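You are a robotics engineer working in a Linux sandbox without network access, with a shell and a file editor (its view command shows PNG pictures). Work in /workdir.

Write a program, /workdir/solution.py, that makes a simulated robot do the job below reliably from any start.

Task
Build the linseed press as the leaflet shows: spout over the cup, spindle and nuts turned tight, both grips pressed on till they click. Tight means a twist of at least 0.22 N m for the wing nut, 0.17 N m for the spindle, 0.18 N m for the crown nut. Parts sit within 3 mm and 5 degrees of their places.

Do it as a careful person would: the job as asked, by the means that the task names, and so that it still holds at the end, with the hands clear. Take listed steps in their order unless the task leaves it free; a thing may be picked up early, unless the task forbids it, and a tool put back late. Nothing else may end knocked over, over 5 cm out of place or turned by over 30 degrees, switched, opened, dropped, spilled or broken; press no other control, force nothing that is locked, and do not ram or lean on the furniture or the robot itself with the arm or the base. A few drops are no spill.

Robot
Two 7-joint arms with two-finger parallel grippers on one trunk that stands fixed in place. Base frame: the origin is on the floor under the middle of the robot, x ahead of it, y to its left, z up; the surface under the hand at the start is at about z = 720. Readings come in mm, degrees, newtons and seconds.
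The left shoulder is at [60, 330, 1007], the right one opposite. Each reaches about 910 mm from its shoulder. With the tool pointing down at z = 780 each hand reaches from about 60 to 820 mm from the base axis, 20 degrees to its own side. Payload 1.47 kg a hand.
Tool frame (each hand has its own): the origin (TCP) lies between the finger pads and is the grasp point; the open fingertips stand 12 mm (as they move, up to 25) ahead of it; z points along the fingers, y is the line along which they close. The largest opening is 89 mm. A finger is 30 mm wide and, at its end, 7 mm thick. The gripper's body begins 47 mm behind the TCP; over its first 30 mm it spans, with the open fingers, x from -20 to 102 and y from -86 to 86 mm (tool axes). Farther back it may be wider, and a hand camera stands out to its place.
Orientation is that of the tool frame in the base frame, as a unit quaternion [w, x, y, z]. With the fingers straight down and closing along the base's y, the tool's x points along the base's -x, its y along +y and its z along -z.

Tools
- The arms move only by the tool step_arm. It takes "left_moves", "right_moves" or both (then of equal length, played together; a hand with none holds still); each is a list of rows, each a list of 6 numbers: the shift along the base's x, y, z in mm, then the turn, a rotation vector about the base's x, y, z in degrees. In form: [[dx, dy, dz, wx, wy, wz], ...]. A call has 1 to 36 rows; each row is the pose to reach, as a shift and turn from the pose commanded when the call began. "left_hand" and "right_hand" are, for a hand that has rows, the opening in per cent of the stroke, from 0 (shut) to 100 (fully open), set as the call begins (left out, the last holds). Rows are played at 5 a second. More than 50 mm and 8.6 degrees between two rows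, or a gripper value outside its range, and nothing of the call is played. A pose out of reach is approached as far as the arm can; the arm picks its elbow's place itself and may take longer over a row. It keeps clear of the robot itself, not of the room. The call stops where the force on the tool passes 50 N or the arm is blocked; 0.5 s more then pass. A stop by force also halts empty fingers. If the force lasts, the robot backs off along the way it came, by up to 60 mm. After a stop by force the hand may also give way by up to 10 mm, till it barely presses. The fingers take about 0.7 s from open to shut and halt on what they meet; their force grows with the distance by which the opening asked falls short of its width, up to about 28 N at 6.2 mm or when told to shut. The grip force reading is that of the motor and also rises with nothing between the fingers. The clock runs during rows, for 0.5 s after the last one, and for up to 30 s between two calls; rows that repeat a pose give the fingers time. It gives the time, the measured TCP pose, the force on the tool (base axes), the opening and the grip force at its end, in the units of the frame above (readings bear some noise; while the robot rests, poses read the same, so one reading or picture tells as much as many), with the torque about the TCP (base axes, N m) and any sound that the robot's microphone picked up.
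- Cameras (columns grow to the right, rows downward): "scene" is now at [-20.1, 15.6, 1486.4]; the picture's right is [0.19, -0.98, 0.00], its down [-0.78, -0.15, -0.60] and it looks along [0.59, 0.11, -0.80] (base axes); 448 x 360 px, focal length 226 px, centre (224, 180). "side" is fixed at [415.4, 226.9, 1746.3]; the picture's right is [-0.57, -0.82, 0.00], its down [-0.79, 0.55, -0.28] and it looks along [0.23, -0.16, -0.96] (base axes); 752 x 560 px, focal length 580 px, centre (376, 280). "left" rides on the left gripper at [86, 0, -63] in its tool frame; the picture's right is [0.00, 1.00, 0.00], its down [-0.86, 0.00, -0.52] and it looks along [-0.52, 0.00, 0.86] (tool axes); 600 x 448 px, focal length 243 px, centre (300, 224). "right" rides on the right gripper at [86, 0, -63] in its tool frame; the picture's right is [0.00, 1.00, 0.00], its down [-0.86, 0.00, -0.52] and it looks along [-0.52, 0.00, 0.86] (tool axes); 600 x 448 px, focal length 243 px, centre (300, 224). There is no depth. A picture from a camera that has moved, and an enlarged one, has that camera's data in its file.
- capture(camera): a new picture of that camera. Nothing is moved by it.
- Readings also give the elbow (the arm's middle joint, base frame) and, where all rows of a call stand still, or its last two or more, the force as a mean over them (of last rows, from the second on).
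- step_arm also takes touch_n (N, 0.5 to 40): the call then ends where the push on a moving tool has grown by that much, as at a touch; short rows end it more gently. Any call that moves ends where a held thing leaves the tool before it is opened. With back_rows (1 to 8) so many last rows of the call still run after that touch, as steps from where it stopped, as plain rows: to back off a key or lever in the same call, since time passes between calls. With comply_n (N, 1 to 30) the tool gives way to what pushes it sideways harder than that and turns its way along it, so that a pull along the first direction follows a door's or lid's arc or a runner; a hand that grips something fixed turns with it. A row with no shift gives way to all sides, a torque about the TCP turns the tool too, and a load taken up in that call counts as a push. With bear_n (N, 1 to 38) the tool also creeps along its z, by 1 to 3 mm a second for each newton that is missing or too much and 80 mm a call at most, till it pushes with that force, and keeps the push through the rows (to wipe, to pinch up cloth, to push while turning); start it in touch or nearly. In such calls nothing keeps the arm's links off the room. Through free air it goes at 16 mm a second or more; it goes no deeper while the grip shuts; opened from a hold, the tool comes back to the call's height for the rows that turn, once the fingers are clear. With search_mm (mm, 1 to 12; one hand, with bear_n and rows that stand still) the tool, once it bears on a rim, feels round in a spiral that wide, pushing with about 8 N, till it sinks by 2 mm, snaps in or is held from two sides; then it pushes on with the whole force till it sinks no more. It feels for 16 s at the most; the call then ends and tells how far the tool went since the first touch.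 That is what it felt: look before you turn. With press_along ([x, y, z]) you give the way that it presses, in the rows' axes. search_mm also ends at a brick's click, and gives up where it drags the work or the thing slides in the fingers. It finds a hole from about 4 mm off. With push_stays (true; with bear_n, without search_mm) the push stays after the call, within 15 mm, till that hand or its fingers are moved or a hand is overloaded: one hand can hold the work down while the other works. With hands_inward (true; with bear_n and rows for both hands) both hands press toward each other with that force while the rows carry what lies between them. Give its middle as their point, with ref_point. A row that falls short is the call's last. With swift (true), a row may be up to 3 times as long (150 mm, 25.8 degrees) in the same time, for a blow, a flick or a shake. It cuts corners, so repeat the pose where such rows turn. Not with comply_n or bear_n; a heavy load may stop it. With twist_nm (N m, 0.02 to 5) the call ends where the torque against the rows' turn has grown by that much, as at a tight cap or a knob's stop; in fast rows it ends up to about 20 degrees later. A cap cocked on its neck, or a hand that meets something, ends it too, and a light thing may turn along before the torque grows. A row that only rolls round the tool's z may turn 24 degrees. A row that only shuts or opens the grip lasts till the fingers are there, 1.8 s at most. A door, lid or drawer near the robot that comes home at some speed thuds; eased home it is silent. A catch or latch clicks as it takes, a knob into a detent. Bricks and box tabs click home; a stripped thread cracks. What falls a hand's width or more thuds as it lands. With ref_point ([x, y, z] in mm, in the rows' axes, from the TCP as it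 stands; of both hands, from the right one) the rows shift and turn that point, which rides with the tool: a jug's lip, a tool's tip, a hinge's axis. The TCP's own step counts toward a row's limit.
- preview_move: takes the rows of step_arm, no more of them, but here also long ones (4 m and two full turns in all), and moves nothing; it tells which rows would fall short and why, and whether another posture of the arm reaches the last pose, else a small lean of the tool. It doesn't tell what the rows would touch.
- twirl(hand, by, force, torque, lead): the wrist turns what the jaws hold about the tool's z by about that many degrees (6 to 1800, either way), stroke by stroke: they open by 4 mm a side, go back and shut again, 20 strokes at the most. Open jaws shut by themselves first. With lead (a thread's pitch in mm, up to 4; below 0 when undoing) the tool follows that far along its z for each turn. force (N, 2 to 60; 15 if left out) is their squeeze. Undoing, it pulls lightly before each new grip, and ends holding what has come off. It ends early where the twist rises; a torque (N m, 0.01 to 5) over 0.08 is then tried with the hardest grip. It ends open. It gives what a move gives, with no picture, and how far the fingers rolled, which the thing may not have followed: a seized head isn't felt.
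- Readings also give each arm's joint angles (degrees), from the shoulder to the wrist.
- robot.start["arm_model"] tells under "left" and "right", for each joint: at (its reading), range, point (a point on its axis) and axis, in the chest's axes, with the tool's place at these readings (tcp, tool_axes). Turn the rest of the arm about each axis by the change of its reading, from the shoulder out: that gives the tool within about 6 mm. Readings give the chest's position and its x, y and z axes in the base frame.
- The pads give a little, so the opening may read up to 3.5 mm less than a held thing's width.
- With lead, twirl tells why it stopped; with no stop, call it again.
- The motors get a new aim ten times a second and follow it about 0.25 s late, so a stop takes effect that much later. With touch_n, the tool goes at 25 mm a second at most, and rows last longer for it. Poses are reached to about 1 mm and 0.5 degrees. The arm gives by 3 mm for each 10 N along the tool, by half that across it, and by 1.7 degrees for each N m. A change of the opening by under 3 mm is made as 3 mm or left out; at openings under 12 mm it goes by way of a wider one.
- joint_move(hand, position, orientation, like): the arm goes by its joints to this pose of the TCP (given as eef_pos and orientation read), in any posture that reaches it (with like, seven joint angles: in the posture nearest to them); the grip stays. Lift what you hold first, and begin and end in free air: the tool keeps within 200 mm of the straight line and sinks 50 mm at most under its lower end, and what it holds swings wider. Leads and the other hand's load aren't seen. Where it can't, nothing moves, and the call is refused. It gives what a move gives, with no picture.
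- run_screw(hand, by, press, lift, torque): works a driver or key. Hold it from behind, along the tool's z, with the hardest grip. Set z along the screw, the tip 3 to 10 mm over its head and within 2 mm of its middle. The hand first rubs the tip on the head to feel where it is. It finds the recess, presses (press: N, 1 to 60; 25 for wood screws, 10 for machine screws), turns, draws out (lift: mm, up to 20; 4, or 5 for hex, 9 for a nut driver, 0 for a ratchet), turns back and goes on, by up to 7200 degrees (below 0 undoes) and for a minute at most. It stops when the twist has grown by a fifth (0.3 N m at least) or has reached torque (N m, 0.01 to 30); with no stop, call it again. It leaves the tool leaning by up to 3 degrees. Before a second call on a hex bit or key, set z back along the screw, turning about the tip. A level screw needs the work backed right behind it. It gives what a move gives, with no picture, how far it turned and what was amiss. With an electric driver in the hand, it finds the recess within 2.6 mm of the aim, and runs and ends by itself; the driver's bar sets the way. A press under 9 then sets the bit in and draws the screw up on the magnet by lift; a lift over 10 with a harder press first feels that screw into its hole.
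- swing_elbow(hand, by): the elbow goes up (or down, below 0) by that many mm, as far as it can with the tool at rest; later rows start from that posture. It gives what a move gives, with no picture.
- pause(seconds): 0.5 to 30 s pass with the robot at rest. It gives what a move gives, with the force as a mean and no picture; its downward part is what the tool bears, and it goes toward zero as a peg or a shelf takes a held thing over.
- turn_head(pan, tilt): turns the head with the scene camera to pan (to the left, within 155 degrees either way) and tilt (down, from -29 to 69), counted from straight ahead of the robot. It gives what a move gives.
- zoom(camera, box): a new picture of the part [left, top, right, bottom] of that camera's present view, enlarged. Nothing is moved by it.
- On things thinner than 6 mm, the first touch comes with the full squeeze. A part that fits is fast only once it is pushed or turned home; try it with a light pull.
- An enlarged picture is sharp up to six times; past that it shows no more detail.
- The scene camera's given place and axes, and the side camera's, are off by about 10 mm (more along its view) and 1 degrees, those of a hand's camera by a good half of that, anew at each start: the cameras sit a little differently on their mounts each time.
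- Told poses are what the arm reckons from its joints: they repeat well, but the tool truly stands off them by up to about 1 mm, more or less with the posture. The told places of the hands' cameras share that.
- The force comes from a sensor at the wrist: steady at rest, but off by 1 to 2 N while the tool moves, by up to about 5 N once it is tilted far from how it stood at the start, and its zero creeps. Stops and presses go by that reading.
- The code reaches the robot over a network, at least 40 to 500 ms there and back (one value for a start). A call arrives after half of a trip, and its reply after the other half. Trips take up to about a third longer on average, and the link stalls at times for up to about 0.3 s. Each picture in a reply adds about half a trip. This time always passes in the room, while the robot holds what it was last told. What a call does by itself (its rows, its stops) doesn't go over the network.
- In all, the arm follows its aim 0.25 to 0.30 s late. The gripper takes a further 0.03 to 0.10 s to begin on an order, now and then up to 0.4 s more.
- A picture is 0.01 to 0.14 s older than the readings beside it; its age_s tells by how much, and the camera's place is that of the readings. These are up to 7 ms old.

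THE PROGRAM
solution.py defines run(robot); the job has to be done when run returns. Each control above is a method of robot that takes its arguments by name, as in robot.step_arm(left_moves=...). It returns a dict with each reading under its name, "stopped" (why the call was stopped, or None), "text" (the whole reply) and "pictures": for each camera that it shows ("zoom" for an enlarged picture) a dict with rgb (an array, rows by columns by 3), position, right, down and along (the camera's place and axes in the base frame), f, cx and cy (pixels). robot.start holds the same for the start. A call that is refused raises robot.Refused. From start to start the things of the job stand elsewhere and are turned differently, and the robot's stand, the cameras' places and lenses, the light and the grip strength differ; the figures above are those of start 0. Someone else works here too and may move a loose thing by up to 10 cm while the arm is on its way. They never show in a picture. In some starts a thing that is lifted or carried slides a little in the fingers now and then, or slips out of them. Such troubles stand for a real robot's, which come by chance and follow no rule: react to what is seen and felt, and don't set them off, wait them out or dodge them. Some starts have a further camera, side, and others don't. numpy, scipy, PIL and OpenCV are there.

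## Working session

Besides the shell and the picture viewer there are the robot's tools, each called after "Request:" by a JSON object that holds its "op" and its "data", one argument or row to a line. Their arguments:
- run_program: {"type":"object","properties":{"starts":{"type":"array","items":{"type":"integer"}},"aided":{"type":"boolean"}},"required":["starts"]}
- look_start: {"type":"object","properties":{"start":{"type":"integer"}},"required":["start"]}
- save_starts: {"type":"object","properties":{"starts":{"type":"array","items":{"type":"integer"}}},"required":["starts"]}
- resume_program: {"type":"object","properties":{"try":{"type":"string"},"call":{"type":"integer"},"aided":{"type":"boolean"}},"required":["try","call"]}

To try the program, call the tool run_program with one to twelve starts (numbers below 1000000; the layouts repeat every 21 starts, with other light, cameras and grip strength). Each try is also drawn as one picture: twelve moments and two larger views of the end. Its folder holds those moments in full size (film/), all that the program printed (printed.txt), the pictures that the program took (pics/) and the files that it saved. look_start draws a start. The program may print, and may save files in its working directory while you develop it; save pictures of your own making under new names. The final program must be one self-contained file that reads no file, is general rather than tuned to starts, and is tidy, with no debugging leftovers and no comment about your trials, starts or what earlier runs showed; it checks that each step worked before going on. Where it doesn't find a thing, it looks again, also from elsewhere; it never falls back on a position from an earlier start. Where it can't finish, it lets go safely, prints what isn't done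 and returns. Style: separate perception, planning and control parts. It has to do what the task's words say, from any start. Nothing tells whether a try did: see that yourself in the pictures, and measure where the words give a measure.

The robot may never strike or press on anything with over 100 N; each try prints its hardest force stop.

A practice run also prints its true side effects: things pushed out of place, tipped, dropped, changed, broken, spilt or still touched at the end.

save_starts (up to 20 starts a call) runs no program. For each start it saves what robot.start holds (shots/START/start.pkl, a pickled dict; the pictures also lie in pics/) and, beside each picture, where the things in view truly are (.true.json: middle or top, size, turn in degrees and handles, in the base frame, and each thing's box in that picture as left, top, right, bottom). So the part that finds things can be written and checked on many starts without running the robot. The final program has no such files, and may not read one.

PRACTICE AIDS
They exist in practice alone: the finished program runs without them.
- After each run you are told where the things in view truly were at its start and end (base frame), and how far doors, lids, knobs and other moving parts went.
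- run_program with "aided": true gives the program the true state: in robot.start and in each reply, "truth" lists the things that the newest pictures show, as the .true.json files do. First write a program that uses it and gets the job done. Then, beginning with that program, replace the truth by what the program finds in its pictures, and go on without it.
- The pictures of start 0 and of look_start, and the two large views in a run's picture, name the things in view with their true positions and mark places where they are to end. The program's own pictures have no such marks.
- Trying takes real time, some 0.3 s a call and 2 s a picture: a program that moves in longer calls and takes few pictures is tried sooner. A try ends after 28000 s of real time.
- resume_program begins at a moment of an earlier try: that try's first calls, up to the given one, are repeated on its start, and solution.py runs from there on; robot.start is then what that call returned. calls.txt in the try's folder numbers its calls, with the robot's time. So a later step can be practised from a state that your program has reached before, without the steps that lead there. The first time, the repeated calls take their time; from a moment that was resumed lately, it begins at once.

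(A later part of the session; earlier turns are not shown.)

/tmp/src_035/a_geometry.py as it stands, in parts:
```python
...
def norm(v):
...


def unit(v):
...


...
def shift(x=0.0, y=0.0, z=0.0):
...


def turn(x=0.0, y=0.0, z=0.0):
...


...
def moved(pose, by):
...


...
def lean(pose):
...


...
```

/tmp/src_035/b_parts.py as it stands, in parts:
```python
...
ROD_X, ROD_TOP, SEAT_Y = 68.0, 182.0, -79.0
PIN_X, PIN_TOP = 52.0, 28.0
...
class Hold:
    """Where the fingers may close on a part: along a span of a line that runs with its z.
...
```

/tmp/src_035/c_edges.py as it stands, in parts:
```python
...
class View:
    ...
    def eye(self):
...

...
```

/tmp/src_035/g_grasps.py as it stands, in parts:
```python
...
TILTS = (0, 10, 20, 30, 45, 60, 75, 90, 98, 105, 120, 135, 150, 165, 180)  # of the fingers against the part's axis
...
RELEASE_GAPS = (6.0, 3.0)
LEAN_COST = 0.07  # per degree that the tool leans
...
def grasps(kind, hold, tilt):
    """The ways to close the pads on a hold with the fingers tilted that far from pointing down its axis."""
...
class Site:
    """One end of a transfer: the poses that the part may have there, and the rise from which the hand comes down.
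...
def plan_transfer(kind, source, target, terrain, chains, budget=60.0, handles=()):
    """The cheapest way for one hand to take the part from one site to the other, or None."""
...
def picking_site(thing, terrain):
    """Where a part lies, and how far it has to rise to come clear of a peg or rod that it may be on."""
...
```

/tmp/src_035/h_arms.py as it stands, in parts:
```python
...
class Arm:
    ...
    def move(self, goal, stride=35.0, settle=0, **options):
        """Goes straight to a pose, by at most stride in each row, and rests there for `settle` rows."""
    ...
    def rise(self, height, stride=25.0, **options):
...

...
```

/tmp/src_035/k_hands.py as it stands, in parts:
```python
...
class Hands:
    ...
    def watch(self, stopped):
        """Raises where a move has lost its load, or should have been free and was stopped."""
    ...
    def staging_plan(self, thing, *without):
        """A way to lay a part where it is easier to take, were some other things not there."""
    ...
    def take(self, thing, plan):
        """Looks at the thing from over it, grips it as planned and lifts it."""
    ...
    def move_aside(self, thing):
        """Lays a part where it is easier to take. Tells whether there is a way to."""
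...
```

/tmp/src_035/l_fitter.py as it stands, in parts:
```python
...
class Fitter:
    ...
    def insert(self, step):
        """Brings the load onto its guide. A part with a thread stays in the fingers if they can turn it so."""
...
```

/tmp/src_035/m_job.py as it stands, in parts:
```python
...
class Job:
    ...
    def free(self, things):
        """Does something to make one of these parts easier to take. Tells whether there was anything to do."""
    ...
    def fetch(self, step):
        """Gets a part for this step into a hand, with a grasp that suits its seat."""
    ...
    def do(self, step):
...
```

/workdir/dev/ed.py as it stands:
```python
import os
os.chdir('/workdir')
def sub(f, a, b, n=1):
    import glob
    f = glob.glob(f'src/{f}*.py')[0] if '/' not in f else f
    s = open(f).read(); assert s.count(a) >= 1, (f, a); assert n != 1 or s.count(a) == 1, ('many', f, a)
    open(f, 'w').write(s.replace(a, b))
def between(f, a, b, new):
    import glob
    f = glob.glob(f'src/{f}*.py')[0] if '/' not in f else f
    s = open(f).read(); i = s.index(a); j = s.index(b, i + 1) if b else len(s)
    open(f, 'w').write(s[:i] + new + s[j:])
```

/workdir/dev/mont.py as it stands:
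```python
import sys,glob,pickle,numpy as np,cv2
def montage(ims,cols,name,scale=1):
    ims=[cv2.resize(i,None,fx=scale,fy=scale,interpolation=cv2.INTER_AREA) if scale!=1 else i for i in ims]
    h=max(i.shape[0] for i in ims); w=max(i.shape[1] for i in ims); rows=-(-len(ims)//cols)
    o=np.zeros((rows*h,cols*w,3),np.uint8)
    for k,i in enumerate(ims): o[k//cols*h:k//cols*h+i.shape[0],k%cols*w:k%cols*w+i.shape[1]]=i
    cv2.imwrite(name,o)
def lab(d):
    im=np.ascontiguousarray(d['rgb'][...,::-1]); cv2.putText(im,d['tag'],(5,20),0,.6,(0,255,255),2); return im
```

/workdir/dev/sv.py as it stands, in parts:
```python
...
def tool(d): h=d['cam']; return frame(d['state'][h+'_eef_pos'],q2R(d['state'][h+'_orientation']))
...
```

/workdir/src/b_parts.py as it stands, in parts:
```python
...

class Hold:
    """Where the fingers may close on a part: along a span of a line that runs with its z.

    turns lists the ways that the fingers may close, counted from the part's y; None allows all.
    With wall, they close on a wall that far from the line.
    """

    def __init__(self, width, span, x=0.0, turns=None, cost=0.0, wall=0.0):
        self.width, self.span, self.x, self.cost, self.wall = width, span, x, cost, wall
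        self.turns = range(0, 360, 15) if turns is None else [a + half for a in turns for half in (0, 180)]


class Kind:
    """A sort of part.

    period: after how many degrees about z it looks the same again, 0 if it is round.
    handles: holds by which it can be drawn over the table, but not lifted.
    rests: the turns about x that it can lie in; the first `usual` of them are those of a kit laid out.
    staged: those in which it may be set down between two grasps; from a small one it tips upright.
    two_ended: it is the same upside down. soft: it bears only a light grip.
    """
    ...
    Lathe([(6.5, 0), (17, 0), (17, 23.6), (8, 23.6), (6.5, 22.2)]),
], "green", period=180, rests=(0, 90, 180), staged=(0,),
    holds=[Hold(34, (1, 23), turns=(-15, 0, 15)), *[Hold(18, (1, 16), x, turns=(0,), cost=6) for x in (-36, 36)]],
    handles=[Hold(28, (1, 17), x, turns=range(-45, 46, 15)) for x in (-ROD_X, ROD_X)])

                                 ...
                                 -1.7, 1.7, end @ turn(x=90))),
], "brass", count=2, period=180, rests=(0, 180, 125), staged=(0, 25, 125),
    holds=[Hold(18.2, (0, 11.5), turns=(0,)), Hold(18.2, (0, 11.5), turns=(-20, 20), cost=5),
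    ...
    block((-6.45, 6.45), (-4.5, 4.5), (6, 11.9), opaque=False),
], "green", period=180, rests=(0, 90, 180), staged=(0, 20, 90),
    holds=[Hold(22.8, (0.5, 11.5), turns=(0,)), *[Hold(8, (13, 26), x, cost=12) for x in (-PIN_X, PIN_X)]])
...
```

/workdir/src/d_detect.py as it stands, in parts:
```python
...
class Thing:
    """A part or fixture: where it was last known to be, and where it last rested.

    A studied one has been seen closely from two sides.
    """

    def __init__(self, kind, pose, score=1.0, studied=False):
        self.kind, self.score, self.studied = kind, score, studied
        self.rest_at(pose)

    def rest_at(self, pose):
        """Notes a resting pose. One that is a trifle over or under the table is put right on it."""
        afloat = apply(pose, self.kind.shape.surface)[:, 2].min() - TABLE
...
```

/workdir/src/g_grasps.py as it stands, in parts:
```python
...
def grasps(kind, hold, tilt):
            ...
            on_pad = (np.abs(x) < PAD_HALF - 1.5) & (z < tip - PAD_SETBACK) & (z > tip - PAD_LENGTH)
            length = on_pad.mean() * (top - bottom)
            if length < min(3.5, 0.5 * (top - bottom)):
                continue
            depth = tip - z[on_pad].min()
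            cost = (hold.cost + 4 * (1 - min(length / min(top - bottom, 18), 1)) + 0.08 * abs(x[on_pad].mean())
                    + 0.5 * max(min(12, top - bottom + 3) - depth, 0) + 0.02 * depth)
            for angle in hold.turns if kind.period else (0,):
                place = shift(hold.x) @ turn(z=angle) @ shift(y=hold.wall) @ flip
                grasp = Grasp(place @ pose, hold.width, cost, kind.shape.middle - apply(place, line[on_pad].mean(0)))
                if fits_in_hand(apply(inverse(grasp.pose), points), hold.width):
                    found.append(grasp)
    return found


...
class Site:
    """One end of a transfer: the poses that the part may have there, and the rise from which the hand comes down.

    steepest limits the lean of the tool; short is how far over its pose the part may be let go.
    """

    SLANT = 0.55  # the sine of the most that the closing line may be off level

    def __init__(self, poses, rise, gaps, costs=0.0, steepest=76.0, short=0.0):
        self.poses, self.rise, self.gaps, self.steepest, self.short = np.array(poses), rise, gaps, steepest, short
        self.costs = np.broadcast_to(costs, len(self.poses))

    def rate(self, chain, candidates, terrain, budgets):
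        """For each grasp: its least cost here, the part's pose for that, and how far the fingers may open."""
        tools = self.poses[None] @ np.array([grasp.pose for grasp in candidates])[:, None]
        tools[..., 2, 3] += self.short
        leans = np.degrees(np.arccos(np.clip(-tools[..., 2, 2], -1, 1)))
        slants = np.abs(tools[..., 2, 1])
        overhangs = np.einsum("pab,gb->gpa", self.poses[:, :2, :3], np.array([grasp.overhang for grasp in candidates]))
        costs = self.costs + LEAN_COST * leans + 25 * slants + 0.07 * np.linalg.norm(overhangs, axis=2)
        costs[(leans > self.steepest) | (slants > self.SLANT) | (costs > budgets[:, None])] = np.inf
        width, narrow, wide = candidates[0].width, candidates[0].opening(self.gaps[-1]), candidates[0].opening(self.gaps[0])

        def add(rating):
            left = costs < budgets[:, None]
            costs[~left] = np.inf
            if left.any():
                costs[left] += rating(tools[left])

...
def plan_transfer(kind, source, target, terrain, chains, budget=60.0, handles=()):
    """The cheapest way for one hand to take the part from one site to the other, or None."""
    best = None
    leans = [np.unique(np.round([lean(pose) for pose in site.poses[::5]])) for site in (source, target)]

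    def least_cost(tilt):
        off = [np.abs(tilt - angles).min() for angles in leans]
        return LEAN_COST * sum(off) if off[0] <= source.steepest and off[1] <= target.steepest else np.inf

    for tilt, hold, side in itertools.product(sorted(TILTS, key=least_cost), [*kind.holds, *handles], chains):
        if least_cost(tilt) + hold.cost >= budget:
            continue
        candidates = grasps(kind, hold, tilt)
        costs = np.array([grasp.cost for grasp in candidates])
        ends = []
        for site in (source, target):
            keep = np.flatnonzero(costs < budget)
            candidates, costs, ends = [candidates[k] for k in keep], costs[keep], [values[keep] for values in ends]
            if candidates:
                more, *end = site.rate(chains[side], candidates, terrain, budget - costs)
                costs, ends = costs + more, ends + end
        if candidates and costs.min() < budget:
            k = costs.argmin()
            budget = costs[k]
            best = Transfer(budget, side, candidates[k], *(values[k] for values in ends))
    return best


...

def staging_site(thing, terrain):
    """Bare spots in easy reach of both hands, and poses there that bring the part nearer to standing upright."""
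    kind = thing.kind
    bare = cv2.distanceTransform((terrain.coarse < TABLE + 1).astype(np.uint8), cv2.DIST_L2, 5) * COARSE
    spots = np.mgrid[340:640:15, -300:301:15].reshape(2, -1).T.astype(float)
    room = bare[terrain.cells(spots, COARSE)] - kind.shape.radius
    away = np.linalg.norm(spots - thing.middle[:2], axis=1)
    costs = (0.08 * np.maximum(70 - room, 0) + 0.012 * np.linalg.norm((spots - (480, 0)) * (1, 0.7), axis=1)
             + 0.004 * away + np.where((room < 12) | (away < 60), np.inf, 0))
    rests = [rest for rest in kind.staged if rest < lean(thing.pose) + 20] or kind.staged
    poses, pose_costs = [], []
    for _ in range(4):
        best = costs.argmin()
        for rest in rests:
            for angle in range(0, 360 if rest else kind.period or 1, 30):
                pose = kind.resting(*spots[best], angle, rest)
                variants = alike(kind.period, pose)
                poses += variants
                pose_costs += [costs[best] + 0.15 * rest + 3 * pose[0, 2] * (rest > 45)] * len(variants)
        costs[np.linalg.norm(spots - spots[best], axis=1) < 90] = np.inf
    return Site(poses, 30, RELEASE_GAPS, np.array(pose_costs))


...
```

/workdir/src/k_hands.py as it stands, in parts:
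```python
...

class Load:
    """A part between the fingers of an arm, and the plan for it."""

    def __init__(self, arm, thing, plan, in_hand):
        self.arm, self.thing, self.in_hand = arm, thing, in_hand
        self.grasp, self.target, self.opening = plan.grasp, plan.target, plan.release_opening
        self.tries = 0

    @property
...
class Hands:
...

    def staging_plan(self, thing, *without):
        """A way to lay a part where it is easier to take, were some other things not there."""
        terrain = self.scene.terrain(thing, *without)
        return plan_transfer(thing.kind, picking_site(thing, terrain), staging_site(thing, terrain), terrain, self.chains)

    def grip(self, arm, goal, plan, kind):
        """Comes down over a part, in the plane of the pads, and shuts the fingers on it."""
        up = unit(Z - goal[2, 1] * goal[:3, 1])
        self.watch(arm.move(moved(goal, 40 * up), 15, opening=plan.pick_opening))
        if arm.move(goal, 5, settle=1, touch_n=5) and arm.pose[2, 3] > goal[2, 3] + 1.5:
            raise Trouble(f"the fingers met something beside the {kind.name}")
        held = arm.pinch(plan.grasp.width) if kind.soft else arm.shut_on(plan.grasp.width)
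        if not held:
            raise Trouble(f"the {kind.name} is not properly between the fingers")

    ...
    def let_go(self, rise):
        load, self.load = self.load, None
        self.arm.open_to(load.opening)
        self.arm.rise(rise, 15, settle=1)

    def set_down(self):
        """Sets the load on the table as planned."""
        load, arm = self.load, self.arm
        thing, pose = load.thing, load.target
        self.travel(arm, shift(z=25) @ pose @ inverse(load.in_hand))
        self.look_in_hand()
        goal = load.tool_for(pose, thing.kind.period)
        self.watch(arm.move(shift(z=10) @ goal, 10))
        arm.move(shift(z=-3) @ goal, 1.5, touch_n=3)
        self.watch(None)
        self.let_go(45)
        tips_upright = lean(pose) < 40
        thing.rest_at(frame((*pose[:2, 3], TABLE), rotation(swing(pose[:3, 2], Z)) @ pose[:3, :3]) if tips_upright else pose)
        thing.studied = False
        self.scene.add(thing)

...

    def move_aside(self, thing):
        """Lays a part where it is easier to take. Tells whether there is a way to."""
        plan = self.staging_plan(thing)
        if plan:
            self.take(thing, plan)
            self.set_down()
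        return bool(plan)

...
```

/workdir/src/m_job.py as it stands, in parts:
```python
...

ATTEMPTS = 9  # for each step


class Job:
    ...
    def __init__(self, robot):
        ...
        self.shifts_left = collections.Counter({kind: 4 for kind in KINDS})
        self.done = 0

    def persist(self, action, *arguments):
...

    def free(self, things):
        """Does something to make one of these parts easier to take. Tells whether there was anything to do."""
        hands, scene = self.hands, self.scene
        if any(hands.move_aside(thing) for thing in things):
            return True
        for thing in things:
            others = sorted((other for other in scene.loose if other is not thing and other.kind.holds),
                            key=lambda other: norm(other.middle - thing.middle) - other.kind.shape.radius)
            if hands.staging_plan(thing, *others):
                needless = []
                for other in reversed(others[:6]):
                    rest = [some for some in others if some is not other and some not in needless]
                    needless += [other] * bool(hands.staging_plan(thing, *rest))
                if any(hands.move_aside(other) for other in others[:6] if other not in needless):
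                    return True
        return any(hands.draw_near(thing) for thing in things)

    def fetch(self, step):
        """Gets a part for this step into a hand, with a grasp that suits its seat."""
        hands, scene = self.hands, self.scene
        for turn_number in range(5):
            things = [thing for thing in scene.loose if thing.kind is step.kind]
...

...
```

```bash
cd /workdir; cat dev/ck.py; python3 - <<'E'
exec(open('dev/ed.py').read())
sub('b_', 'count=2, period=180, rests=(0, 180, 125), staged=(0, 25, 125),', 'count=2, period=180, rests=(0, 132, 90, 180), staged=(0, 25, 38, 90),')
sub('b_', 'period=180, rests=(0, 90, 180), staged=(0, 20, 90),', 'period=180, rests=(0, 90, 118), staged=(0, 20, 38, 90),')
E
export OMP_NUM_THREADS=1 OPENBLAS_NUM_THREADS=1; (timeout 500 python3 dev/tumble.py 13 > /tmp/s1.txt 2>&1 & timeout 500 python3 dev/tumble.py 16 > /tmp/s2.txt 2>&1; wait); tail -20 /tmp/s1.txt /tmp/s2.txt | cut -c1-200
```

```text
import sys, os, pickle, types
os.chdir('/tmp')
import glob
src = ''.join(open(f).read() for f in sorted(glob.glob('/workdir/src/*.py')))
exec(compile(src + open('/workdir/dev/hooks.py').read(), 'all', 'exec'))
def ck(run, n):
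    d = pickle.load(open(f'/workdir/runs/{run}/ck_{n}.pkl', 'rb'))
    return load_scene(d['scene']), {s: Chain(d['start'], s) for s in ('left', 'right')}, d
sys.path.insert(0,'/workdir/dev')
from mont import montage
def tmap(sc, centre=None, half=200, scale=2, marks=()):
    h = sc.terrain().fine - TABLE
    im = cv2.applyColorMap((255*np.sqrt(np.clip(h/330,0,1))).astype(np.uint8), cv2.COLORMAP_TURBO)
    u = np.repeat(np.repeat(sc.unknown > TABLE, 4, 0), 4, 1); im[u] = im[u] * 0.6 + 90
    for p in marks:
        i, j = Terrain.cells(np.array(p), FINE); cv2.circle(im, (int(j), int(i)), 14, (255,255,255), 1)
    if centre is not None:
        i, j = Terrain.cells(np.array(centre), FINE); n = int(half/FINE); im = cv2.copyMakeBorder(im, n, n, n, n, cv2.BORDER_CONSTANT)[i:i+2*n, j:j+2*n]
    return cv2.resize(np.ascontiguousarray(im[::-1, ::-1]), None, fx=scale, fy=scale, interpolation=cv2.INTER_NEAREST if scale >= 1 else cv2.INTER_AREA)tail: option used in invalid context -- 2
```

```bash
cd /workdir; cat /tmp/s1.txt /tmp/s2.txt | tail -n 20 | cut -c1-200
```

```text
13 wing nut 0 ['ok0', 'ok0', 'ok0', 'ok0'] 2s
13 wing nut 132 ['ok2', 'ok2', 'ok2', 'ok2'] 8s
13 wing nut 90 ['ok1', 'ok1', 'ok1', 'ok1'] 6s
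13 wing nut 180 ['FAIL0dddddddddd', 'FAIL0dddddddddd', 'FAIL0dddddddddd', 'FAIL0dddddddddd'] 126s
16 bar 0 ['ok0', 'ok0', 'ok0', 'ok0'] 4s
16 bar 90 ['ok1', 'ok1', 'ok1', 'ok1'] 11s
16 bar 118 ['FAIL0dddddddddd', 'FAIL0dddddddddd', 'FAIL0dddddddddd', 'FAIL0dddddddddd'] 117s
```

```bash
cd /workdir; python3 - <<'E'
exec(open('dev/ed.py').read())
between('b_', 'class Hold:', 'class Kind:', '''class Hold:
    """Where the fingers may close on a part: along a span of the z axis of a frame that stands at place in it.

    turns lists the ways that the fingers may close, counted from that frame's y; None allows all.
    With wall, they close on a wall that far from the axis.
    """

    def __init__(self, width, span, place=np.eye(4), turns=None, cost=0.0, wall=0.0):
        self.width, self.span, self.place, self.cost, self.wall = width, span, place, cost, wall
        self.turns = range(0, 360, 15) if turns is None else [a + half for a in turns for half in (0, 180)]


''')
sub('b_', '''rests=(0, 90, 180), staged=(0,),
    holds=[Hold(34, (1, 23), turns=(-15, 0, 15)), *[Hold(18, (1, 16), x, turns=(0,), cost=6) for x in (-36, 36)]],
    handles=[Hold(28, (1, 17), x, turns=range(-45, 46, 15)) for x in (-ROD_X, ROD_X)])''',
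'''rests=(0, 90, 180), staged=(0, 50, 90),
    holds=[Hold(34, (1, 23), turns=(-15, 0, 15)), *[Hold(18, (1, 16), shift(x), turns=(0,), cost=6) for x in (-36, 36)],
           Hold(23.6, (-16, 16), shift(z=11.8) @ turn(x=90), turns=(0,))],
    handles=[Hold(28, (1, 17), shift(x), turns=range(-45, 46, 15)) for x in (-ROD_X, ROD_X)])''')
sub('b_', '''staged=(0, 20, 38, 90),
    holds=[Hold(22.8, (0.5, 11.5), turns=(0,)), *[Hold(8, (13, 26), x, cost=12) for x in (-PIN_X, PIN_X)]])''',
'''staged=(0, 20, 50, 90),
    holds=[Hold(22.8, (0.5, 11.5), turns=(0,)), *[Hold(8, (13, 26), shift(x), cost=12) for x in (-PIN_X, PIN_X)],
           Hold(11.9, (-11, 11), shift(z=5.95) @ turn(x=90), turns=(0,))])''')
sub('g_', 'place = shift(hold.x) @ turn(z=angle)', 'place = hold.place @ turn(z=angle)')
sub('g_', '''    steepest limits the lean of the tool; short is how far over its pose the part may be let go.
    """

    SLANT = 0.55  # the sine of the most that the closing line may be off level

    def __init__(self, poses, rise, gaps, costs=0.0, steepest=76.0, short=0.0):
        self.poses, self.rise, self.gaps, self.steepest, self.short = np.array(poses), rise, gaps, steepest, short
''', '''    steepest limits the lean of the tool, and slant the sine of the angle by which the closing line is off level.
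    short is how far over its pose the part may be let go.
    """

    def __init__(self, poses, rise, gaps, costs=0.0, steepest=76.0, slant=0.55, short=0.0):
        self.poses, self.rise, self.gaps = np.array(poses), rise, gaps
        self.steepest, self.slant, self.short = steepest, slant, short
''')
sub('g_', 'slants > self.SLANT', 'slants > self.slant')
between('g_', '    best = None\n    leans = [np.unique', '        candidates = grasps(kind, hold, tilt)', '''    best, holds = None, [*kind.holds, *handles]
    leans = {hold: [np.unique(np.round([lean(pose @ hold.place) for pose in site.poses[::5]])) for site in (source, target)]
             for hold in holds}

    def least_cost(tilt, hold):
        off = [np.abs(tilt - angles).min() for angles in leans[hold]]
        return hold.cost + LEAN_COST * sum(off) if off[0] <= source.steepest and off[1] <= target.steepest else np.inf

    for tilt, hold, side in sorted(itertools.product(TILTS, holds, chains), key=lambda way: least_cost(*way[:2])):
        if least_cost(tilt, hold) >= budget:
            break
''')
sub('g_', '''def staging_site(thing, terrain):
    """Bare spots in easy reach of both hands, and poses there that bring the part nearer to standing upright."""''',
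'''def staging_site(thing, terrain, righting=False):
    """Bare spots in easy reach of both hands, and poses there that lean no more than the part does, or (righting) less."""''')
sub('g_', 'rests = [rest for rest in kind.staged if rest < lean(thing.pose) + 20] or kind.staged', 'rests = [rest for rest in kind.staged if rest < lean(thing.pose) + (-15 if righting else 20)] or kind.staged[:1]')
sub('g_', 'return Site(poses, 30, RELEASE_GAPS, np.array(pose_costs))', 'return Site(poses, 30, RELEASE_GAPS, np.array(pose_costs), slant=0.66)')
sub('d_', '''    A studied one has been seen closely from two sides.
''', '''    A studied one has been seen closely from two sides. shifts counts how often a hand has laid it aside.
''')
sub('d_', 'self.kind, self.score, self.studied = kind, score, studied', 'self.kind, self.score, self.studied, self.shifts = kind, score, studied, 0')
sub('k_', '''    def staging_plan(self, thing, *without):
        """A way to lay a part where it is easier to take, were some other things not there."""
        terrain = self.scene.terrain(thing, *without)
        return plan_transfer(thing.kind, picking_site(thing, terrain), staging_site(thing, terrain), terrain, self.chains)
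''', '''    def staging_plan(self, thing, without=(), righting=False):
        """A way to lay a part where it is easier to take, were some other things not there."""
        terrain = self.scene.terrain(thing, *without)
        site = staging_site(thing, terrain, righting)
        return plan_transfer(thing.kind, picking_site(thing, terrain), site, terrain, self.chains)
''')
sub('k_', '''        up = unit(Z - goal[2, 1] * goal[:3, 1])
        self.watch(arm.move(moved(goal, 40 * up), 15, opening=plan.pick_opening))''', '''        self.watch(arm.move(moved(goal, 40 * way_out(goal)), 15, opening=plan.pick_opening))''')
sub('k_', '''class Load:''', '''def way_out(tool):
    """The steepest way up that keeps to the plane of the pads."""
    return unit(Z - tool[2, 1] * tool[:3, 1])


class Load:''')
sub('k_', "        self.arm.rise(rise, 15, settle=1)\n", "        self.arm.move(moved(self.arm.aim, rise * way_out(self.arm.aim)), 15, settle=1)\n")
sub('k_', 'tips_upright = lean(pose) < 40', 'tips_upright = lean(pose) < 60')
sub('k_', '        thing.studied = False\n', '        thing.studied, thing.shifts = False, thing.shifts + 1\n')
sub('k_', '''    def move_aside(self, thing):
        """Lays a part where it is easier to take. Tells whether there is a way to."""
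        plan = self.staging_plan(thing)''', '''    def move_aside(self, thing, righting=False):
        """Lays a part where it is easier to take. Tells whether there is a way to."""
        plan = self.staging_plan(thing, righting=righting)''')
between('m_', '    def free(self, things):', '    def fetch(self', '''    def free(self, things):
        """Does something to make one of these parts easier to take. Tells whether there was anything to do."""
        hands, scene = self.hands, self.scene
        tipped = [thing for thing in things if thing.shifts and lean(thing.pose) > thing.kind.staged[0] + 15]
        things = [thing for thing in things if thing.shifts < 4]
        if any(hands.move_aside(thing, righting=True) for thing in tipped) or any(map(hands.move_aside, things)):
            return True
        for thing in things:
            others = sorted((other for other in scene.loose if other is not thing and other.kind.holds),
                            key=lambda other: norm(other.middle - thing.middle) - other.kind.shape.radius)
            if hands.staging_plan(thing, others):
                needless = []
                for other in reversed(others[:6]):
                    rest = [some for some in others if some is not other and some not in needless]
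                    needless += [other] * bool(hands.staging_plan(thing, rest))
                if any(hands.move_aside(other) for other in others[:6] if other not in needless):
                    return True
        self.hauls[self.done] += 1
        return self.hauls[self.done] <= HAULS and any(map(hands.draw_near, things))

''')
sub('m_', "ATTEMPTS = 9  # for each step\n", "ATTEMPTS = 9  # for each step\nHAULS = 7\n")
sub('m_', "        self.done = 0\n", "        self.hauls = collections.Counter()\n        self.done = 0\n")
E
export OMP_NUM_THREADS=1 OPENBLAS_NUM_THREADS=1; (timeout 500 python3 dev/tumble.py 10 > /tmp/s1.txt 2>&1 & timeout 500 python3 dev/tumble.py 16 > /tmp/s2.txt 2>&1; wait); cat /tmp/s1.txt /tmp/s2.txt | tail -n 20 | cut -c1-200
```

```text
10 crosshead 0 ['ok0', 'ok0', 'ok0', 'ok0'] 2s
10 crosshead 90 ['ok2', 'ok2', 'ok2', 'ok2'] 24s
10 crosshead 180 ['FAIL0ddddddd', 'FAIL0ddddddd', 'FAIL0ddddddd', 'FAIL0ddddddd'] 101s
16 bar 0 ['ok0', 'ok0', 'ok0', 'ok0'] 4s
16 bar 90 ['ok2', 'ok2', 'ok2', 'ok2'] 23s
16 bar 118 ['ok2', 'ok2', 'ok2', 'ok2'] 22s
```

```bash
cd /workdir; (dev/simall 0,1,2,3,4,5,6,7,8,9 10,11,12,13,14,15,16,17,18,19 > /tmp/all.txt 2>&1 &) ; grep -n "TROUBLE\|STEP" runs/029_start5/log.txt | cut -c1-120 | tail -n 22; cat dev/pm.py
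```

```text
176:[174] =========== STEP 6 ring cpu 34 wall 333
199:[194] =========== STEP 7 piston cpu 35 wall 361
225:[217] =========== STEP 8 pillar cpu 36 wall 389
255:[242] =========== STEP 9 pillar cpu 39 wall 489
267:[251] TROUBLE the pillar slipped out of the fingers
305:[286] =========== STEP 10 crosshead cpu 43 wall 621
331:[309] =========== STEP 11 washer cpu 44 wall 664
357:[331] =========== STEP 12 washer cpu 45 wall 757
381:[352] =========== STEP 13 wing nut cpu 46 wall 802
482:[448] =========== STEP 14 wing nut cpu 47 wall 1192
581:[543] =========== STEP 15 spindle cpu 48 wall 1577
595:[553] TROUBLE joint_move was refused: it found no way there; nothing moved
607:[563] TROUBLE the spindle does not go into its place
620:[574] TROUBLE the spindle does not go into its place
692:[643] =========== STEP 16 bar cpu 51 wall 1934
728:[670] =========== STEP 17 crown nut cpu 53 wall 1983
815:[753] =========== STEP 18 grip cpu 54 wall 2326
843:[770] TROUBLE joint_move was refused: it found no way there; nothing moved
871:[796] =========== STEP 19 grip cpu 57 wall 2407
903:[821] TROUBLE joint_move was refused: it found no way there; nothing moved
905:[821] TROUBLE joint_move was refused: it found no way there; nothing moved
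911:[825] TROUBLE joint_move was refused: it found no way there; nothing moved
import sys,glob,cv2,os
sys.path.insert(0,'/workdir/dev')
from mont import montage
r=sys.argv[1]; a=int(sys.argv[2]); b=int(sys.argv[3]); sc=float(sys.argv[4]) if len(sys.argv)>4 else .62
fs=[f for f in sorted(glob.glob(f'/workdir/runs/{r}/dbg/*.jpg')) if a<=int(os.path.basename(f)[:4])<=b and (len(sys.argv)<6 or any(k in f for k in sys.argv[5].split(',')))]
montage([cv2.imread(f) for f in fs],min(len(fs),int(1500/(600*sc))),'/tmp/m.png',sc)
```

```bash
cd /workdir; N=75 W=230 ./lg 029_start5 543 600; python3 dev/pm.py 029_start5 544 600
```

```text
[543] FIT check wing nut 0.71 n=381 at [591.7 -25.5 884.] d [0.1 -0.7 0.9] w [-0. 0.6 27.5]
[543] =========== STEP 15 spindle cpu 48 wall 1577
[543] PLAN spindle 0.3s (left 9.9 lean 20 60 tcp [15.0 0.0 71.0] w 27.8 from [392.0 -151.0 724.0] to [593.0 43.0 849.0] 0 43.8 39.8)
[544] 1011.7 s l 1x[0. 0. 7.47] -> [592.4 -25.6 956.6] F [-0.3 -0.3 -0.6] w 59.5 
[545] 1014.5 J l {position: [459.3 -144.1 956.9]} -> [459.1 -144.5 957.1] F [-0.3 -0.5 -0.5] w 59.5 [44 46 0 52 15 96 50] 
[546] 1017.1 s l 9x[0. 0. -150.] -> [459.0 -144.3 807.1] F [-0.1 -0.4 -0.6] w 59.5 
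[547] 1018.5 s l 1x[0. 0. 0.] {hand: 100.0} -> [459.0 -144.3 807.3] F [-0.1 -0.4 -0.5] w 88.8 gf 0.0 
[548] FIT look_at spindle 0.72 n=255 at [390.2 -151.8 724.7] d [-2. -0.7 0.4] w [0. -0. 0.]
[548] FIT look_at spindle 0.73 n=259 at [389.9 -151.9 725.1] d [-0.3 -0. -0.1] w [-0.1 0.5 0.]
[549] 1020.4 s l 2x[-2.04 -0.68 -15.11 -0.06 0.51 0.04] {hand: 49.3} -> [457.5 -145.2 791.7] F [-0.4 0.0 -0.6] w 44.5 gf 0.0 
[550] 1023.2 s l 10x[0. -0. -40.] {touch_n: 5} -> [457.0 -145.1 751.7] F [0.0 -0.4 -0.5] w 44.5 
[551] 1024.6 s l 1x[0. 0. 0.] {hand: 0.0} -> [457.1 -145.1 751.8] F [0.2 -0.8 -0.4] w 27.2 gf 23.0 
[552] 1026.6 s l 6x[0. 0. 55.] -> [457.5 -144.5 806.8] F [0.0 -0.5 -2.2] w 27.2 
[553] 1029.2 s l 7x[-16.05 19.17 240.] -> [441.6 -126.1 1047.4] F [-0.1 -0.5 -1.4] w 27.2 
[553] J REFUSED it found no way there; nothing moved
[553] TROUBLE J was refused: it found no way there; nothing moved
[554] 1031.7 J l {position: [640.5 -21.5 1024.3]} -> [640.4 -21.0 1023.8] F [-0.8 -0.4 -1.2] w 27.6 [32 22 1 88 -8 46 39] 
[555] 1034.1 J l {position: [579.8 51.2 1046.8]} -> [579.5 51.0 1046.6] F [-0.2 -0.5 -1.6] w 27.6 [25 0 -4 136 -31 -18 24] 
[556] FIT look_at_press base 0.74 n=219 at [593.3 43.1 720.2] d [0.1 -0.2 -0.3] w [0. 0. 0.]
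[557] 1036.5 s l 5x[0.12 -0.16 -72.96] -> [579.9 51.0 973.8] F [-0.2 -0.5 -1.4] w 27.6 
[558] FIT look_in_hand spindle 0.44 n=316 at [595.5 41.5 900.1] d [1.5 -1.1 -2.6] w [-0.6 -1. -0.1]
[559] FIT line_up crosshead 0.82 n=259 at [593.4 42.6 859.6] d [0.1 -0.5 0.4] w [0. 0. 0.]
[560] 1039.4 s l 5x[0.1 -0.52 -14.55] -> [580.5 50.2 958.9] F [-0.3 -0.4 -1.4] w 27.6 
[561] 1041.5 s l 9x[-0. 0. -13.] {touch_n: 4} -> [579.7 49.9 955.0] F [-0.3 -0.4 0.1] w 27.6 [29 13 -4 140 -12 -34 7] STOP touch; the commanded pose now lies on the rows line as far along as the tool got 
[562] 1049.3 s l 2x[0. 0. 0.] {bear_n: 8 search_mm: 3 press_along: [0 0 -1]} -> [576.4 55.2 948.2] F [-0.6 -1.4 -1.6] w 27.6 [29 13 -5 142 -10 -35 6] STOP it sank and bears again or is held from two sides; the left tool went since
[563] FIT look_in_hand spindle 0.49 n=314 at [594.6 44. 876.3] d [2.2 -1.6 -0.8] w [-2.6 -3.6 -0.7]
[563] LOWER False 27.9 (short 10)
[563] TROUBLE the spindle does not go into its place
[564] 1052.0 s l 6x[0. 0. 27.26] {touch_n: 15} -> [576.5 55.4 976.7] F [-0.1 -0.5 -1.3] w 27.6 
[565] 1053.1 s l 1x[0. 0. 28.34] -> [575.5 54.8 1003.3] F [-0.4 -0.6 -1.3] w 27.6 
[566] 1054.2 J l {position: [579.9 51.0 1003.8]} -> [580.4 50.8 1004.6] F [-0.2 -0.4 -1.8] w 27.6 [27 5 -3 139 -16 -25 11] 
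[567] FIT look_at_press base 0.71 n=210 at [593.4 42.9 720.5] d [0.2 -0.1 -0.] w [0. 0. -0.2]
[568] 1056.4 s l 4x[0.2 -0.15 -30. 0. -0. -0.23] -> [580.4 51.4 974.0] F [-0.3 -0.5 -1.4] w 27.6 
[569] FIT look_in_hand spindle 0.45 n=315 at [596.9 40.7 901.9] d [1.7 -1.4 -0.9] w [-1.9 -2.2 -0.9]
[570] FIT line_up crosshead 0.84 n=259 at [593.6 42.8 859.3] d [0.2 -0.1 0.1] w [0. 0. 0.]
[571] 1059.3 s l 5x[0.19 -0.09 -14.93] -> [580.5 51.1 959.0] F [-0.3 -0.6 -1.3] w 27.6 
[572] 1061.6 s l 9x[-0. 0. -13.] {touch_n: 4} -> [580.7 51.1 954.1] F [0.1 -0.7 0.0] w 27.6 [28 13 -4 140 -12 -34 7] STOP touch; the commanded pose now lies on the rows line as far along as the tool got 
[573] 1069.4 s l 2x[0. 0. 0.] {bear_n: 8 search_mm: 3 press_along: [0 0 -1]} -> [577.8 54.6 947.7] F [-0.2 -0.9 -1.5] w 27.6 [27 13 -4 141 -14 -35 8] STOP it sank and bears again or is held from two sides; the left tool went since
[574] FIT look_in_hand spindle 0.54 n=316 at [596.1 42.7 876.4] d [2.2 -1.5 -0.2] w [-2.8 -4.2 -0.3]
[574] LOWER False 27.7 (short 10)
[574] TROUBLE the spindle does not go into its place
[575] 1072.1 s l 6x[0. 0. 27.55] {touch_n: 15} -> [578.2 54.5 976.0] F [-0.1 -0.5 -1.5] w 27.6 
[576] 1073.2 s l 1x[0. 0. 30.] -> [577.7 54.1 1005.5] F [-0.1 -0.5 -1.7] w 27.6 
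[577] 1074.4 J l {position: [579.8 51.1 1005.3]} -> [579.9 50.7 1005.4] F [-0.2 -0.6 -1.4] w 27.6 [22 3 0 136 -29 -16 22] 
[578] FIT look_at_press base 0.77 n=189 at [593.1 42.8 719.9] d [-0.3 -0.2 -0.6] w [0. 0. 0.]
[579] 1076.5 s l 4x[-0.34 -0.18 -29.73 0. 0. 0.03] -> [579.4 51.5 975.8] F [-0.2 -0.5 -1.3] w 27.6 
[580] FIT look_in_hand spindle 0.51 n=324 at [593.9 43.1 903.1] d [0.2 -0. 0.1] w [-0. -0.4 0.3]
[581] FIT line_up crosshead 0.80 n=232 at [593.6 42.6 859.5] d [0.5 -0.1 0.3] w [0. 0. 0.]
[582] 1079.5 s l 5x[0.48 -0.14 -14.67 0.01 0.4 0.] -> [580.0 51.0 960.4] F [-0.1 -0.6 -1.4] w 27.6 
[583] 1082.2 s l 9x[-0. 0. -13.] {touch_n: 4} -> [580.3 50.5 947.9] F [0.1 -0.5 -1.4] w 27.6 
[584] 1083.6 s l 3x[-0. 0. -10.] {touch_n: 4} -> [580.5 50.5 937.5] F [-0.1 -0.5 -1.3] w 27.6 
[585] 1085.6 s l 14x[-0. 0. -20.] {touch_n: 4} -> [580.3 50.8 931.8] F [-0.6 -0.2 -1.6] w 27.6 [28 14 -4 139 -14 -28 9] STOP touch; the commanded pose now lies on the rows line as far along as the tool got 
[585] LOWER True 10.0 (short 10)
[586] 1086.8 s l 1x[0. 0. 0.] {hand: 44.8} -> [580.4 50.8 932.1] F [-0.1 -0.3 -0.2] w 40.0 gf 0.2 
[587] 1088.5 s l 4x[0. 0. 40.] -> [579.4 51.1 972.8] F [0.1 -0.3 -0.2] w 40.0 
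[588] 1091.4 s l 2x[0. 0. 60.] -> [580.4 51.0 1032.8] F [0.0 -0.3 -0.2] w 40.0 
[589] 1094.9 J l {position: [593.6 42.6 1031.8]} -> [593.3 42.8 1031.4] F [-0.1 -0.3 -0.6] w 40.0 [29 27 -2 70 0 83 -3] 
[590] 1096.7 s l 5x[0. 0. -58.27] -> [593.2 42.9 973.9] F [0.1 -0.4 -0.1] w 40.0 
[591] FIT reach_for spindle 0.68 n=285 at [594. 42.4 858.8] d [0. 0. 0.1] w [-0.3 -0.5 0.]
[592] 1099.7 s l 8x[-0.35 0.29 -34.89] {touch_n: 5} -> [593.3 43.0 938.4] F [0.1 -0.2 -0.1] w 40.0 
[593] 1101.1 s l 1x[0. 0. 0.] {hand: 0.0} -> [593.2 42.9 938.6] F [-0.1 -0.4 -0.1] w 27.2 gf 23.0 
[594] 1104.0 s l 10x[0. 0. -0. -0. 0. -136.6] {twist_nm: 0.2 bear_n: 3} -> [594.5 42.5 938.2] F [2.3 -0.9 2.9] w 27.2 
[595] 1105.2 s l 1x[0. 0. 0.] {hand: 45.0} -> [593.0 42.5 935.3] F [0.1 -0.5 -0.4] w 40.0 gf 0.0 
[596] 1109.2 s l 16x[0. 0. -0. -1.03 -0.66 272.8] -> [593.5 42.5 936.0] F [0.2 -0.4 -0.3] w 40.0 
[597] 1110.5 s l 2x[1. 0. 1.97 -0.39 -0.13 -0.] -> [594.5 42.8 937.5] F [0.0 -0.3 -0.4] w 40.0 
[598] 1111.7 s l 1x[0. 0. 0.] {hand: 0.0} -> [593.9 42.7 937.9] F [-2.7 -0.7 0.1] w 27.6 gf 22.4 
[599] 1116.6 s l 20x[0. 0. -1.3 0. -0. -267.2] {twist_nm: 0.2} -> [593.7 42.4 936.4] F [-1.5 -2.7 -0.3] w 27.6 
[600] 1117.8 s l 1x[0. 0. 0.] {hand: 45.0} -> [594.6 42.7 936.9] F [-0.1 -0.4 -0.5] w 40.0 gf 0.1 
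```

View /tmp/m.png

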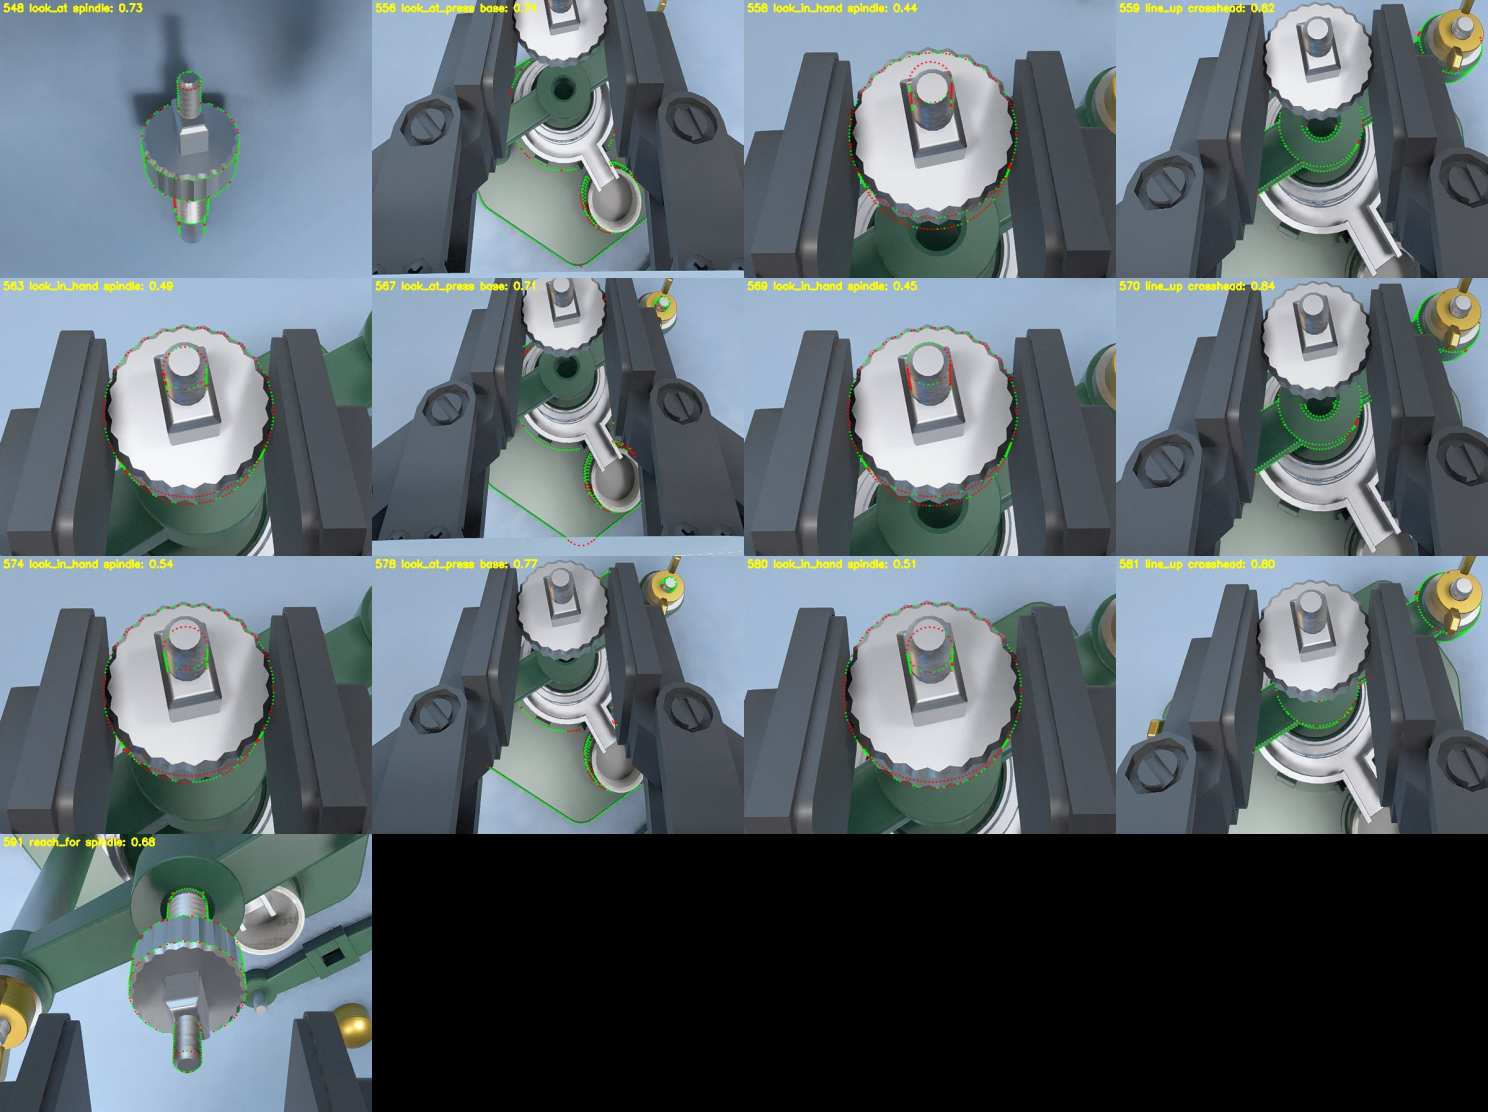

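```bash
cd /workdir; ls runs/029_start5/ | head -60 | tr '\n' ' '; ls runs/029_start5/pics | sed -n '1,6p;150,156p'; cat runs/029_start5/pics/$(ls runs/029_start5/pics | grep json | sed -n 100p) | head -c 700; sed -n '556,560p' runs/029_start5/calls.txt | cut -c1-200; grep -h "look_in_hand" runs/029_start*/log.txt | awk '{k=$4; s=$5; if (s !~ /^0/) {k=$4"_"$5; s=$6}; a[k]=a[k]" "s} END {for (k in a) print k, a[k]}' | cut -c1-220
```

```text
calls.txt ck_108.pkl ck_130.pkl ck_151.pkl ck_174.pkl ck_194.pkl ck_217.pkl ck_242.pkl ck_251.pkl ck_286.pkl ck_309.pkl ck_331.pkl ck_352.pkl ck_448.pkl ck_46.pkl ck_543.pkl ck_563.pkl ck_574.pkl ck_643.pkl ck_66.pkl ck_670.pkl ck_753.pkl ck_796.pkl ck_853.pkl ck_87.pkl dbg film film.png log.txt pics printed.txt solution.py 000_left.json
000_left.png
000_right.json
000_right.png
000_scene.json
000_scene.png
244_zoom.png
252_zoom.json
252_zoom.png
259_zoom.json
259_zoom.png
268_zoom.json
268_zoom.png
{"position": [734.7, -82.6, 863.9], "right": [0.2561, -0.9667, -0.0004], "down": [-0.8289, -0.2197, 0.5144], "along": [-0.4973, -0.1314, -0.8575], "f": 1311.2, "cx": 305.4, "cy": 199.7, "age_s": 0.064}556 1034.5 s zoom
557 1036.5 s step_arm
558 1036.8 s zoom
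559 1037.4 s zoom
560 1039.4 s step_arm
pan  0.83 0.84 0.83 0.83 0.85 0.81 0.79 0.82 0.81 0.82 0.80 0.82 0.80 0.82 0.80 0.82 0.78 0.82 0.80 0.83 0.80 0.82 0.80 0.82 0.79 0.82 0.79 0.81 0.79 0.83 0.79 0.80 0.79 0.81 0.80 0.81 0.80 0.82 0.80 0.81 0.80 0.82 0.80 
spindle  0.52 0.80 0.77 0.42 0.83 0.70 0.44 0.49 0.45 0.54 0.51 0.76 0.86
pillar  0.92 0.94 0.90 0.93 0.95 0.95 0.94 0.96 0.90 0.91 0.91 0.93 0.92 0.93 0.90 0.94 0.93 0.94
washer  0.82 0.83 0.80 0.82 0.85 0.88 0.83 0.84 0.79 0.84 0.86 0.87 0.83 0.89
puck  0.62 0.73 0.64 0.64 0.60 0.55 0.64 0.73 0.64 0.61
crosshead  0.85 0.86 0.87 0.85 0.79 0.84 0.39 0.32 0.27 0.25 0.28 0.35 0.83
piston  0.90 0.85 0.84 0.87 0.81 0.87 0.87 0.84 0.82
plate  0.93 0.89 0.93 0.94 0.87 0.91 0.88 0.90 0.91 0.91
wing_nut  0.65 0.68 0.69 0.68 0.69 0.62 0.67 0.64 0.70 0.70 0.71 0.71 0.71 0.66
ring  0.83 0.81 0.46 0.57 0.78 0.74 0.75 0.77 0.82 0.84 0.77 0.76 0.75 0.72 0.72 0.75 0.74 0.76 0.76 0.72 0.71 0.79 0.76 0.72 0.71 0.79 0.76 0.75 0.75 0.73 0.75 0.75 0.74 0.75 0.76 0.76
crown_nut  0.84 0.73 0.76 0.89 0.76 0.77 0.83
cup  0.88 0.88 0.88 0.86 0.87 0.85 0.81 0.90 0.83 0.86 0.87 0.85
grip  0.94 0.68 0.94 0.84 0.92 0.78 0.92 0.86 0.88 0.89 0.90 0.88 0.90 0.90 0.86 0.89 0.94 0.93 0.99 0.91 0.84 0.77 0.91 0.77 0.92 0.73 0.77 0.83 0.86 0.82
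bar  0.76 0.74 0.73 0.73 0.71 0.71 0.77 0.73
```

```bash
cd /workdir; grep -H "look_in_hand spindle" runs/029_start*/log.txt | cut -c1-150; for s in 0 1 3 5 7 10; do grep -h "PLAN spindle" runs/029_start$s/log.txt | tail -1 | cut -c1-110; done; python3 - <<'E'
import glob,cv2,sys
sys.path.insert(0,'/workdir/dev')
from mont import montage
fs=sorted(glob.glob('/workdir/runs/029_start*/dbg/*look_in_hand_spindle*'))
fs=[f for f in fs if 'start5' not in f]
montage([cv2.imread(f) for f in fs],4,'/tmp/m.png',.62)
E
```

```text
runs/029_start0/log.txt:[617]   FIT look_in_hand spindle 0.52 n=309 at [626.2  34.5 901.2] d [-0.7 -0.3 -1.1] w [-0.6  0.4 -0.5]
runs/029_start1/log.txt:[606]   FIT look_in_hand spindle 0.80 n=251 at [562.3  44.  902.3] d [ 0.1 -0.6  0.1] w [-0.3 -0.3 -0.2]
runs/029_start10/log.txt:[687]   FIT look_in_hand spindle 0.77 n=226 at [385.   44.5 749.2] d [-0.3 -0.1 -0. ] w [ 0.4 -0.4 -0.6]
runs/029_start10/log.txt:[707]   FIT look_in_hand spindle 0.42 n=318 at [606.2 -63.6 898. ] d [-0.2 -0.3 -4.2] w [-2.4  3.3 -0.7]
runs/029_start2/log.txt:[623]   FIT look_in_hand spindle 0.83 n=234 at [644.9  22.7 902.4] d [-0.3  0.4 -0.1] w [-0.4  0.2  0.2]
runs/029_start3/log.txt:[547]   FIT look_in_hand spindle 0.70 n=244 at [ 625.5 -106.3  902.1] d [-0.1 -0.1 -0.1] w [-0.2 -0.2  0.3]
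runs/029_start5/log.txt:[558]   FIT look_in_hand spindle 0.44 n=316 at [595.5  41.5 900.1] d [ 1.5 -1.1 -2.6] w [-0.6 -1.  -0.1]
runs/029_start5/log.txt:[563]   FIT look_in_hand spindle 0.49 n=314 at [594.6  44.  876.3] d [ 2.2 -1.6 -0.8] w [-2.6 -3.6 -0.7]
runs/029_start5/log.txt:[569]   FIT look_in_hand spindle 0.45 n=315 at [596.9  40.7 901.9] d [ 1.7 -1.4 -0.9] w [-1.9 -2.2 -0.9]
runs/029_start5/log.txt:[574]   FIT look_in_hand spindle 0.54 n=316 at [596.1  42.7 876.4] d [ 2.2 -1.5 -0.2] w [-2.8 -4.2 -0.3]
runs/029_start5/log.txt:[580]   FIT look_in_hand spindle 0.51 n=324 at [593.9  43.1 903.1] d [ 0.2 -0.   0.1] w [-0.  -0.4  0.3]
runs/029_start7/log.txt:[667]   FIT look_in_hand spindle 0.76 n=271 at [ 501.  -113.4  749.3] d [ 1.5  0.5 -0.1] w [-4.1 -2.8 -0.4]
runs/029_start7/log.txt:[685]   FIT look_in_hand spindle 0.86 n=230 at [599.7  43.9 902.6] d [-0.3  0.4 -0.4] w [-0.5 -0.1  0.1]
[604] PLAN spindle 0.3s ('right', 9.8, 'lean', 20, 60, 'tcp', [15.0, 0.0, 71.0], 'w', 27.8, 'from', [473.0, -2
[595] PLAN spindle 0.2s ('right', 11.6, 'lean', 20, 60, 'tcp', [-15.0, 0.0, 71.0], 'w', 27.8, 'from', [711.0, 
[534] PLAN spindle 0.4s ('right', 10.7, 'lean', 20, 60, 'tcp', [-15.0, 0.0, 71.0], 'w', 27.8, 'from', [877.0, 
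[543] PLAN spindle 0.3s ('left', 9.9, 'lean', 20, 60, 'tcp', [15.0, 0.0, 71.0], 'w', 27.8, 'from', [392.0, -15
[671] PLAN spindle 0.2s ('right', 9.2, 'lean', 60, 20, 'tcp', [-13.0, 0.0, 74.0], 'w', 27.8, 'from', [499.0, -
[691] PLAN spindle 0.3s ('right', 11.1, 'lean', 20, 60, 'tcp', [15.0, 0.0, 71.0], 'w', 27.8, 'from', [385.0, 4
```

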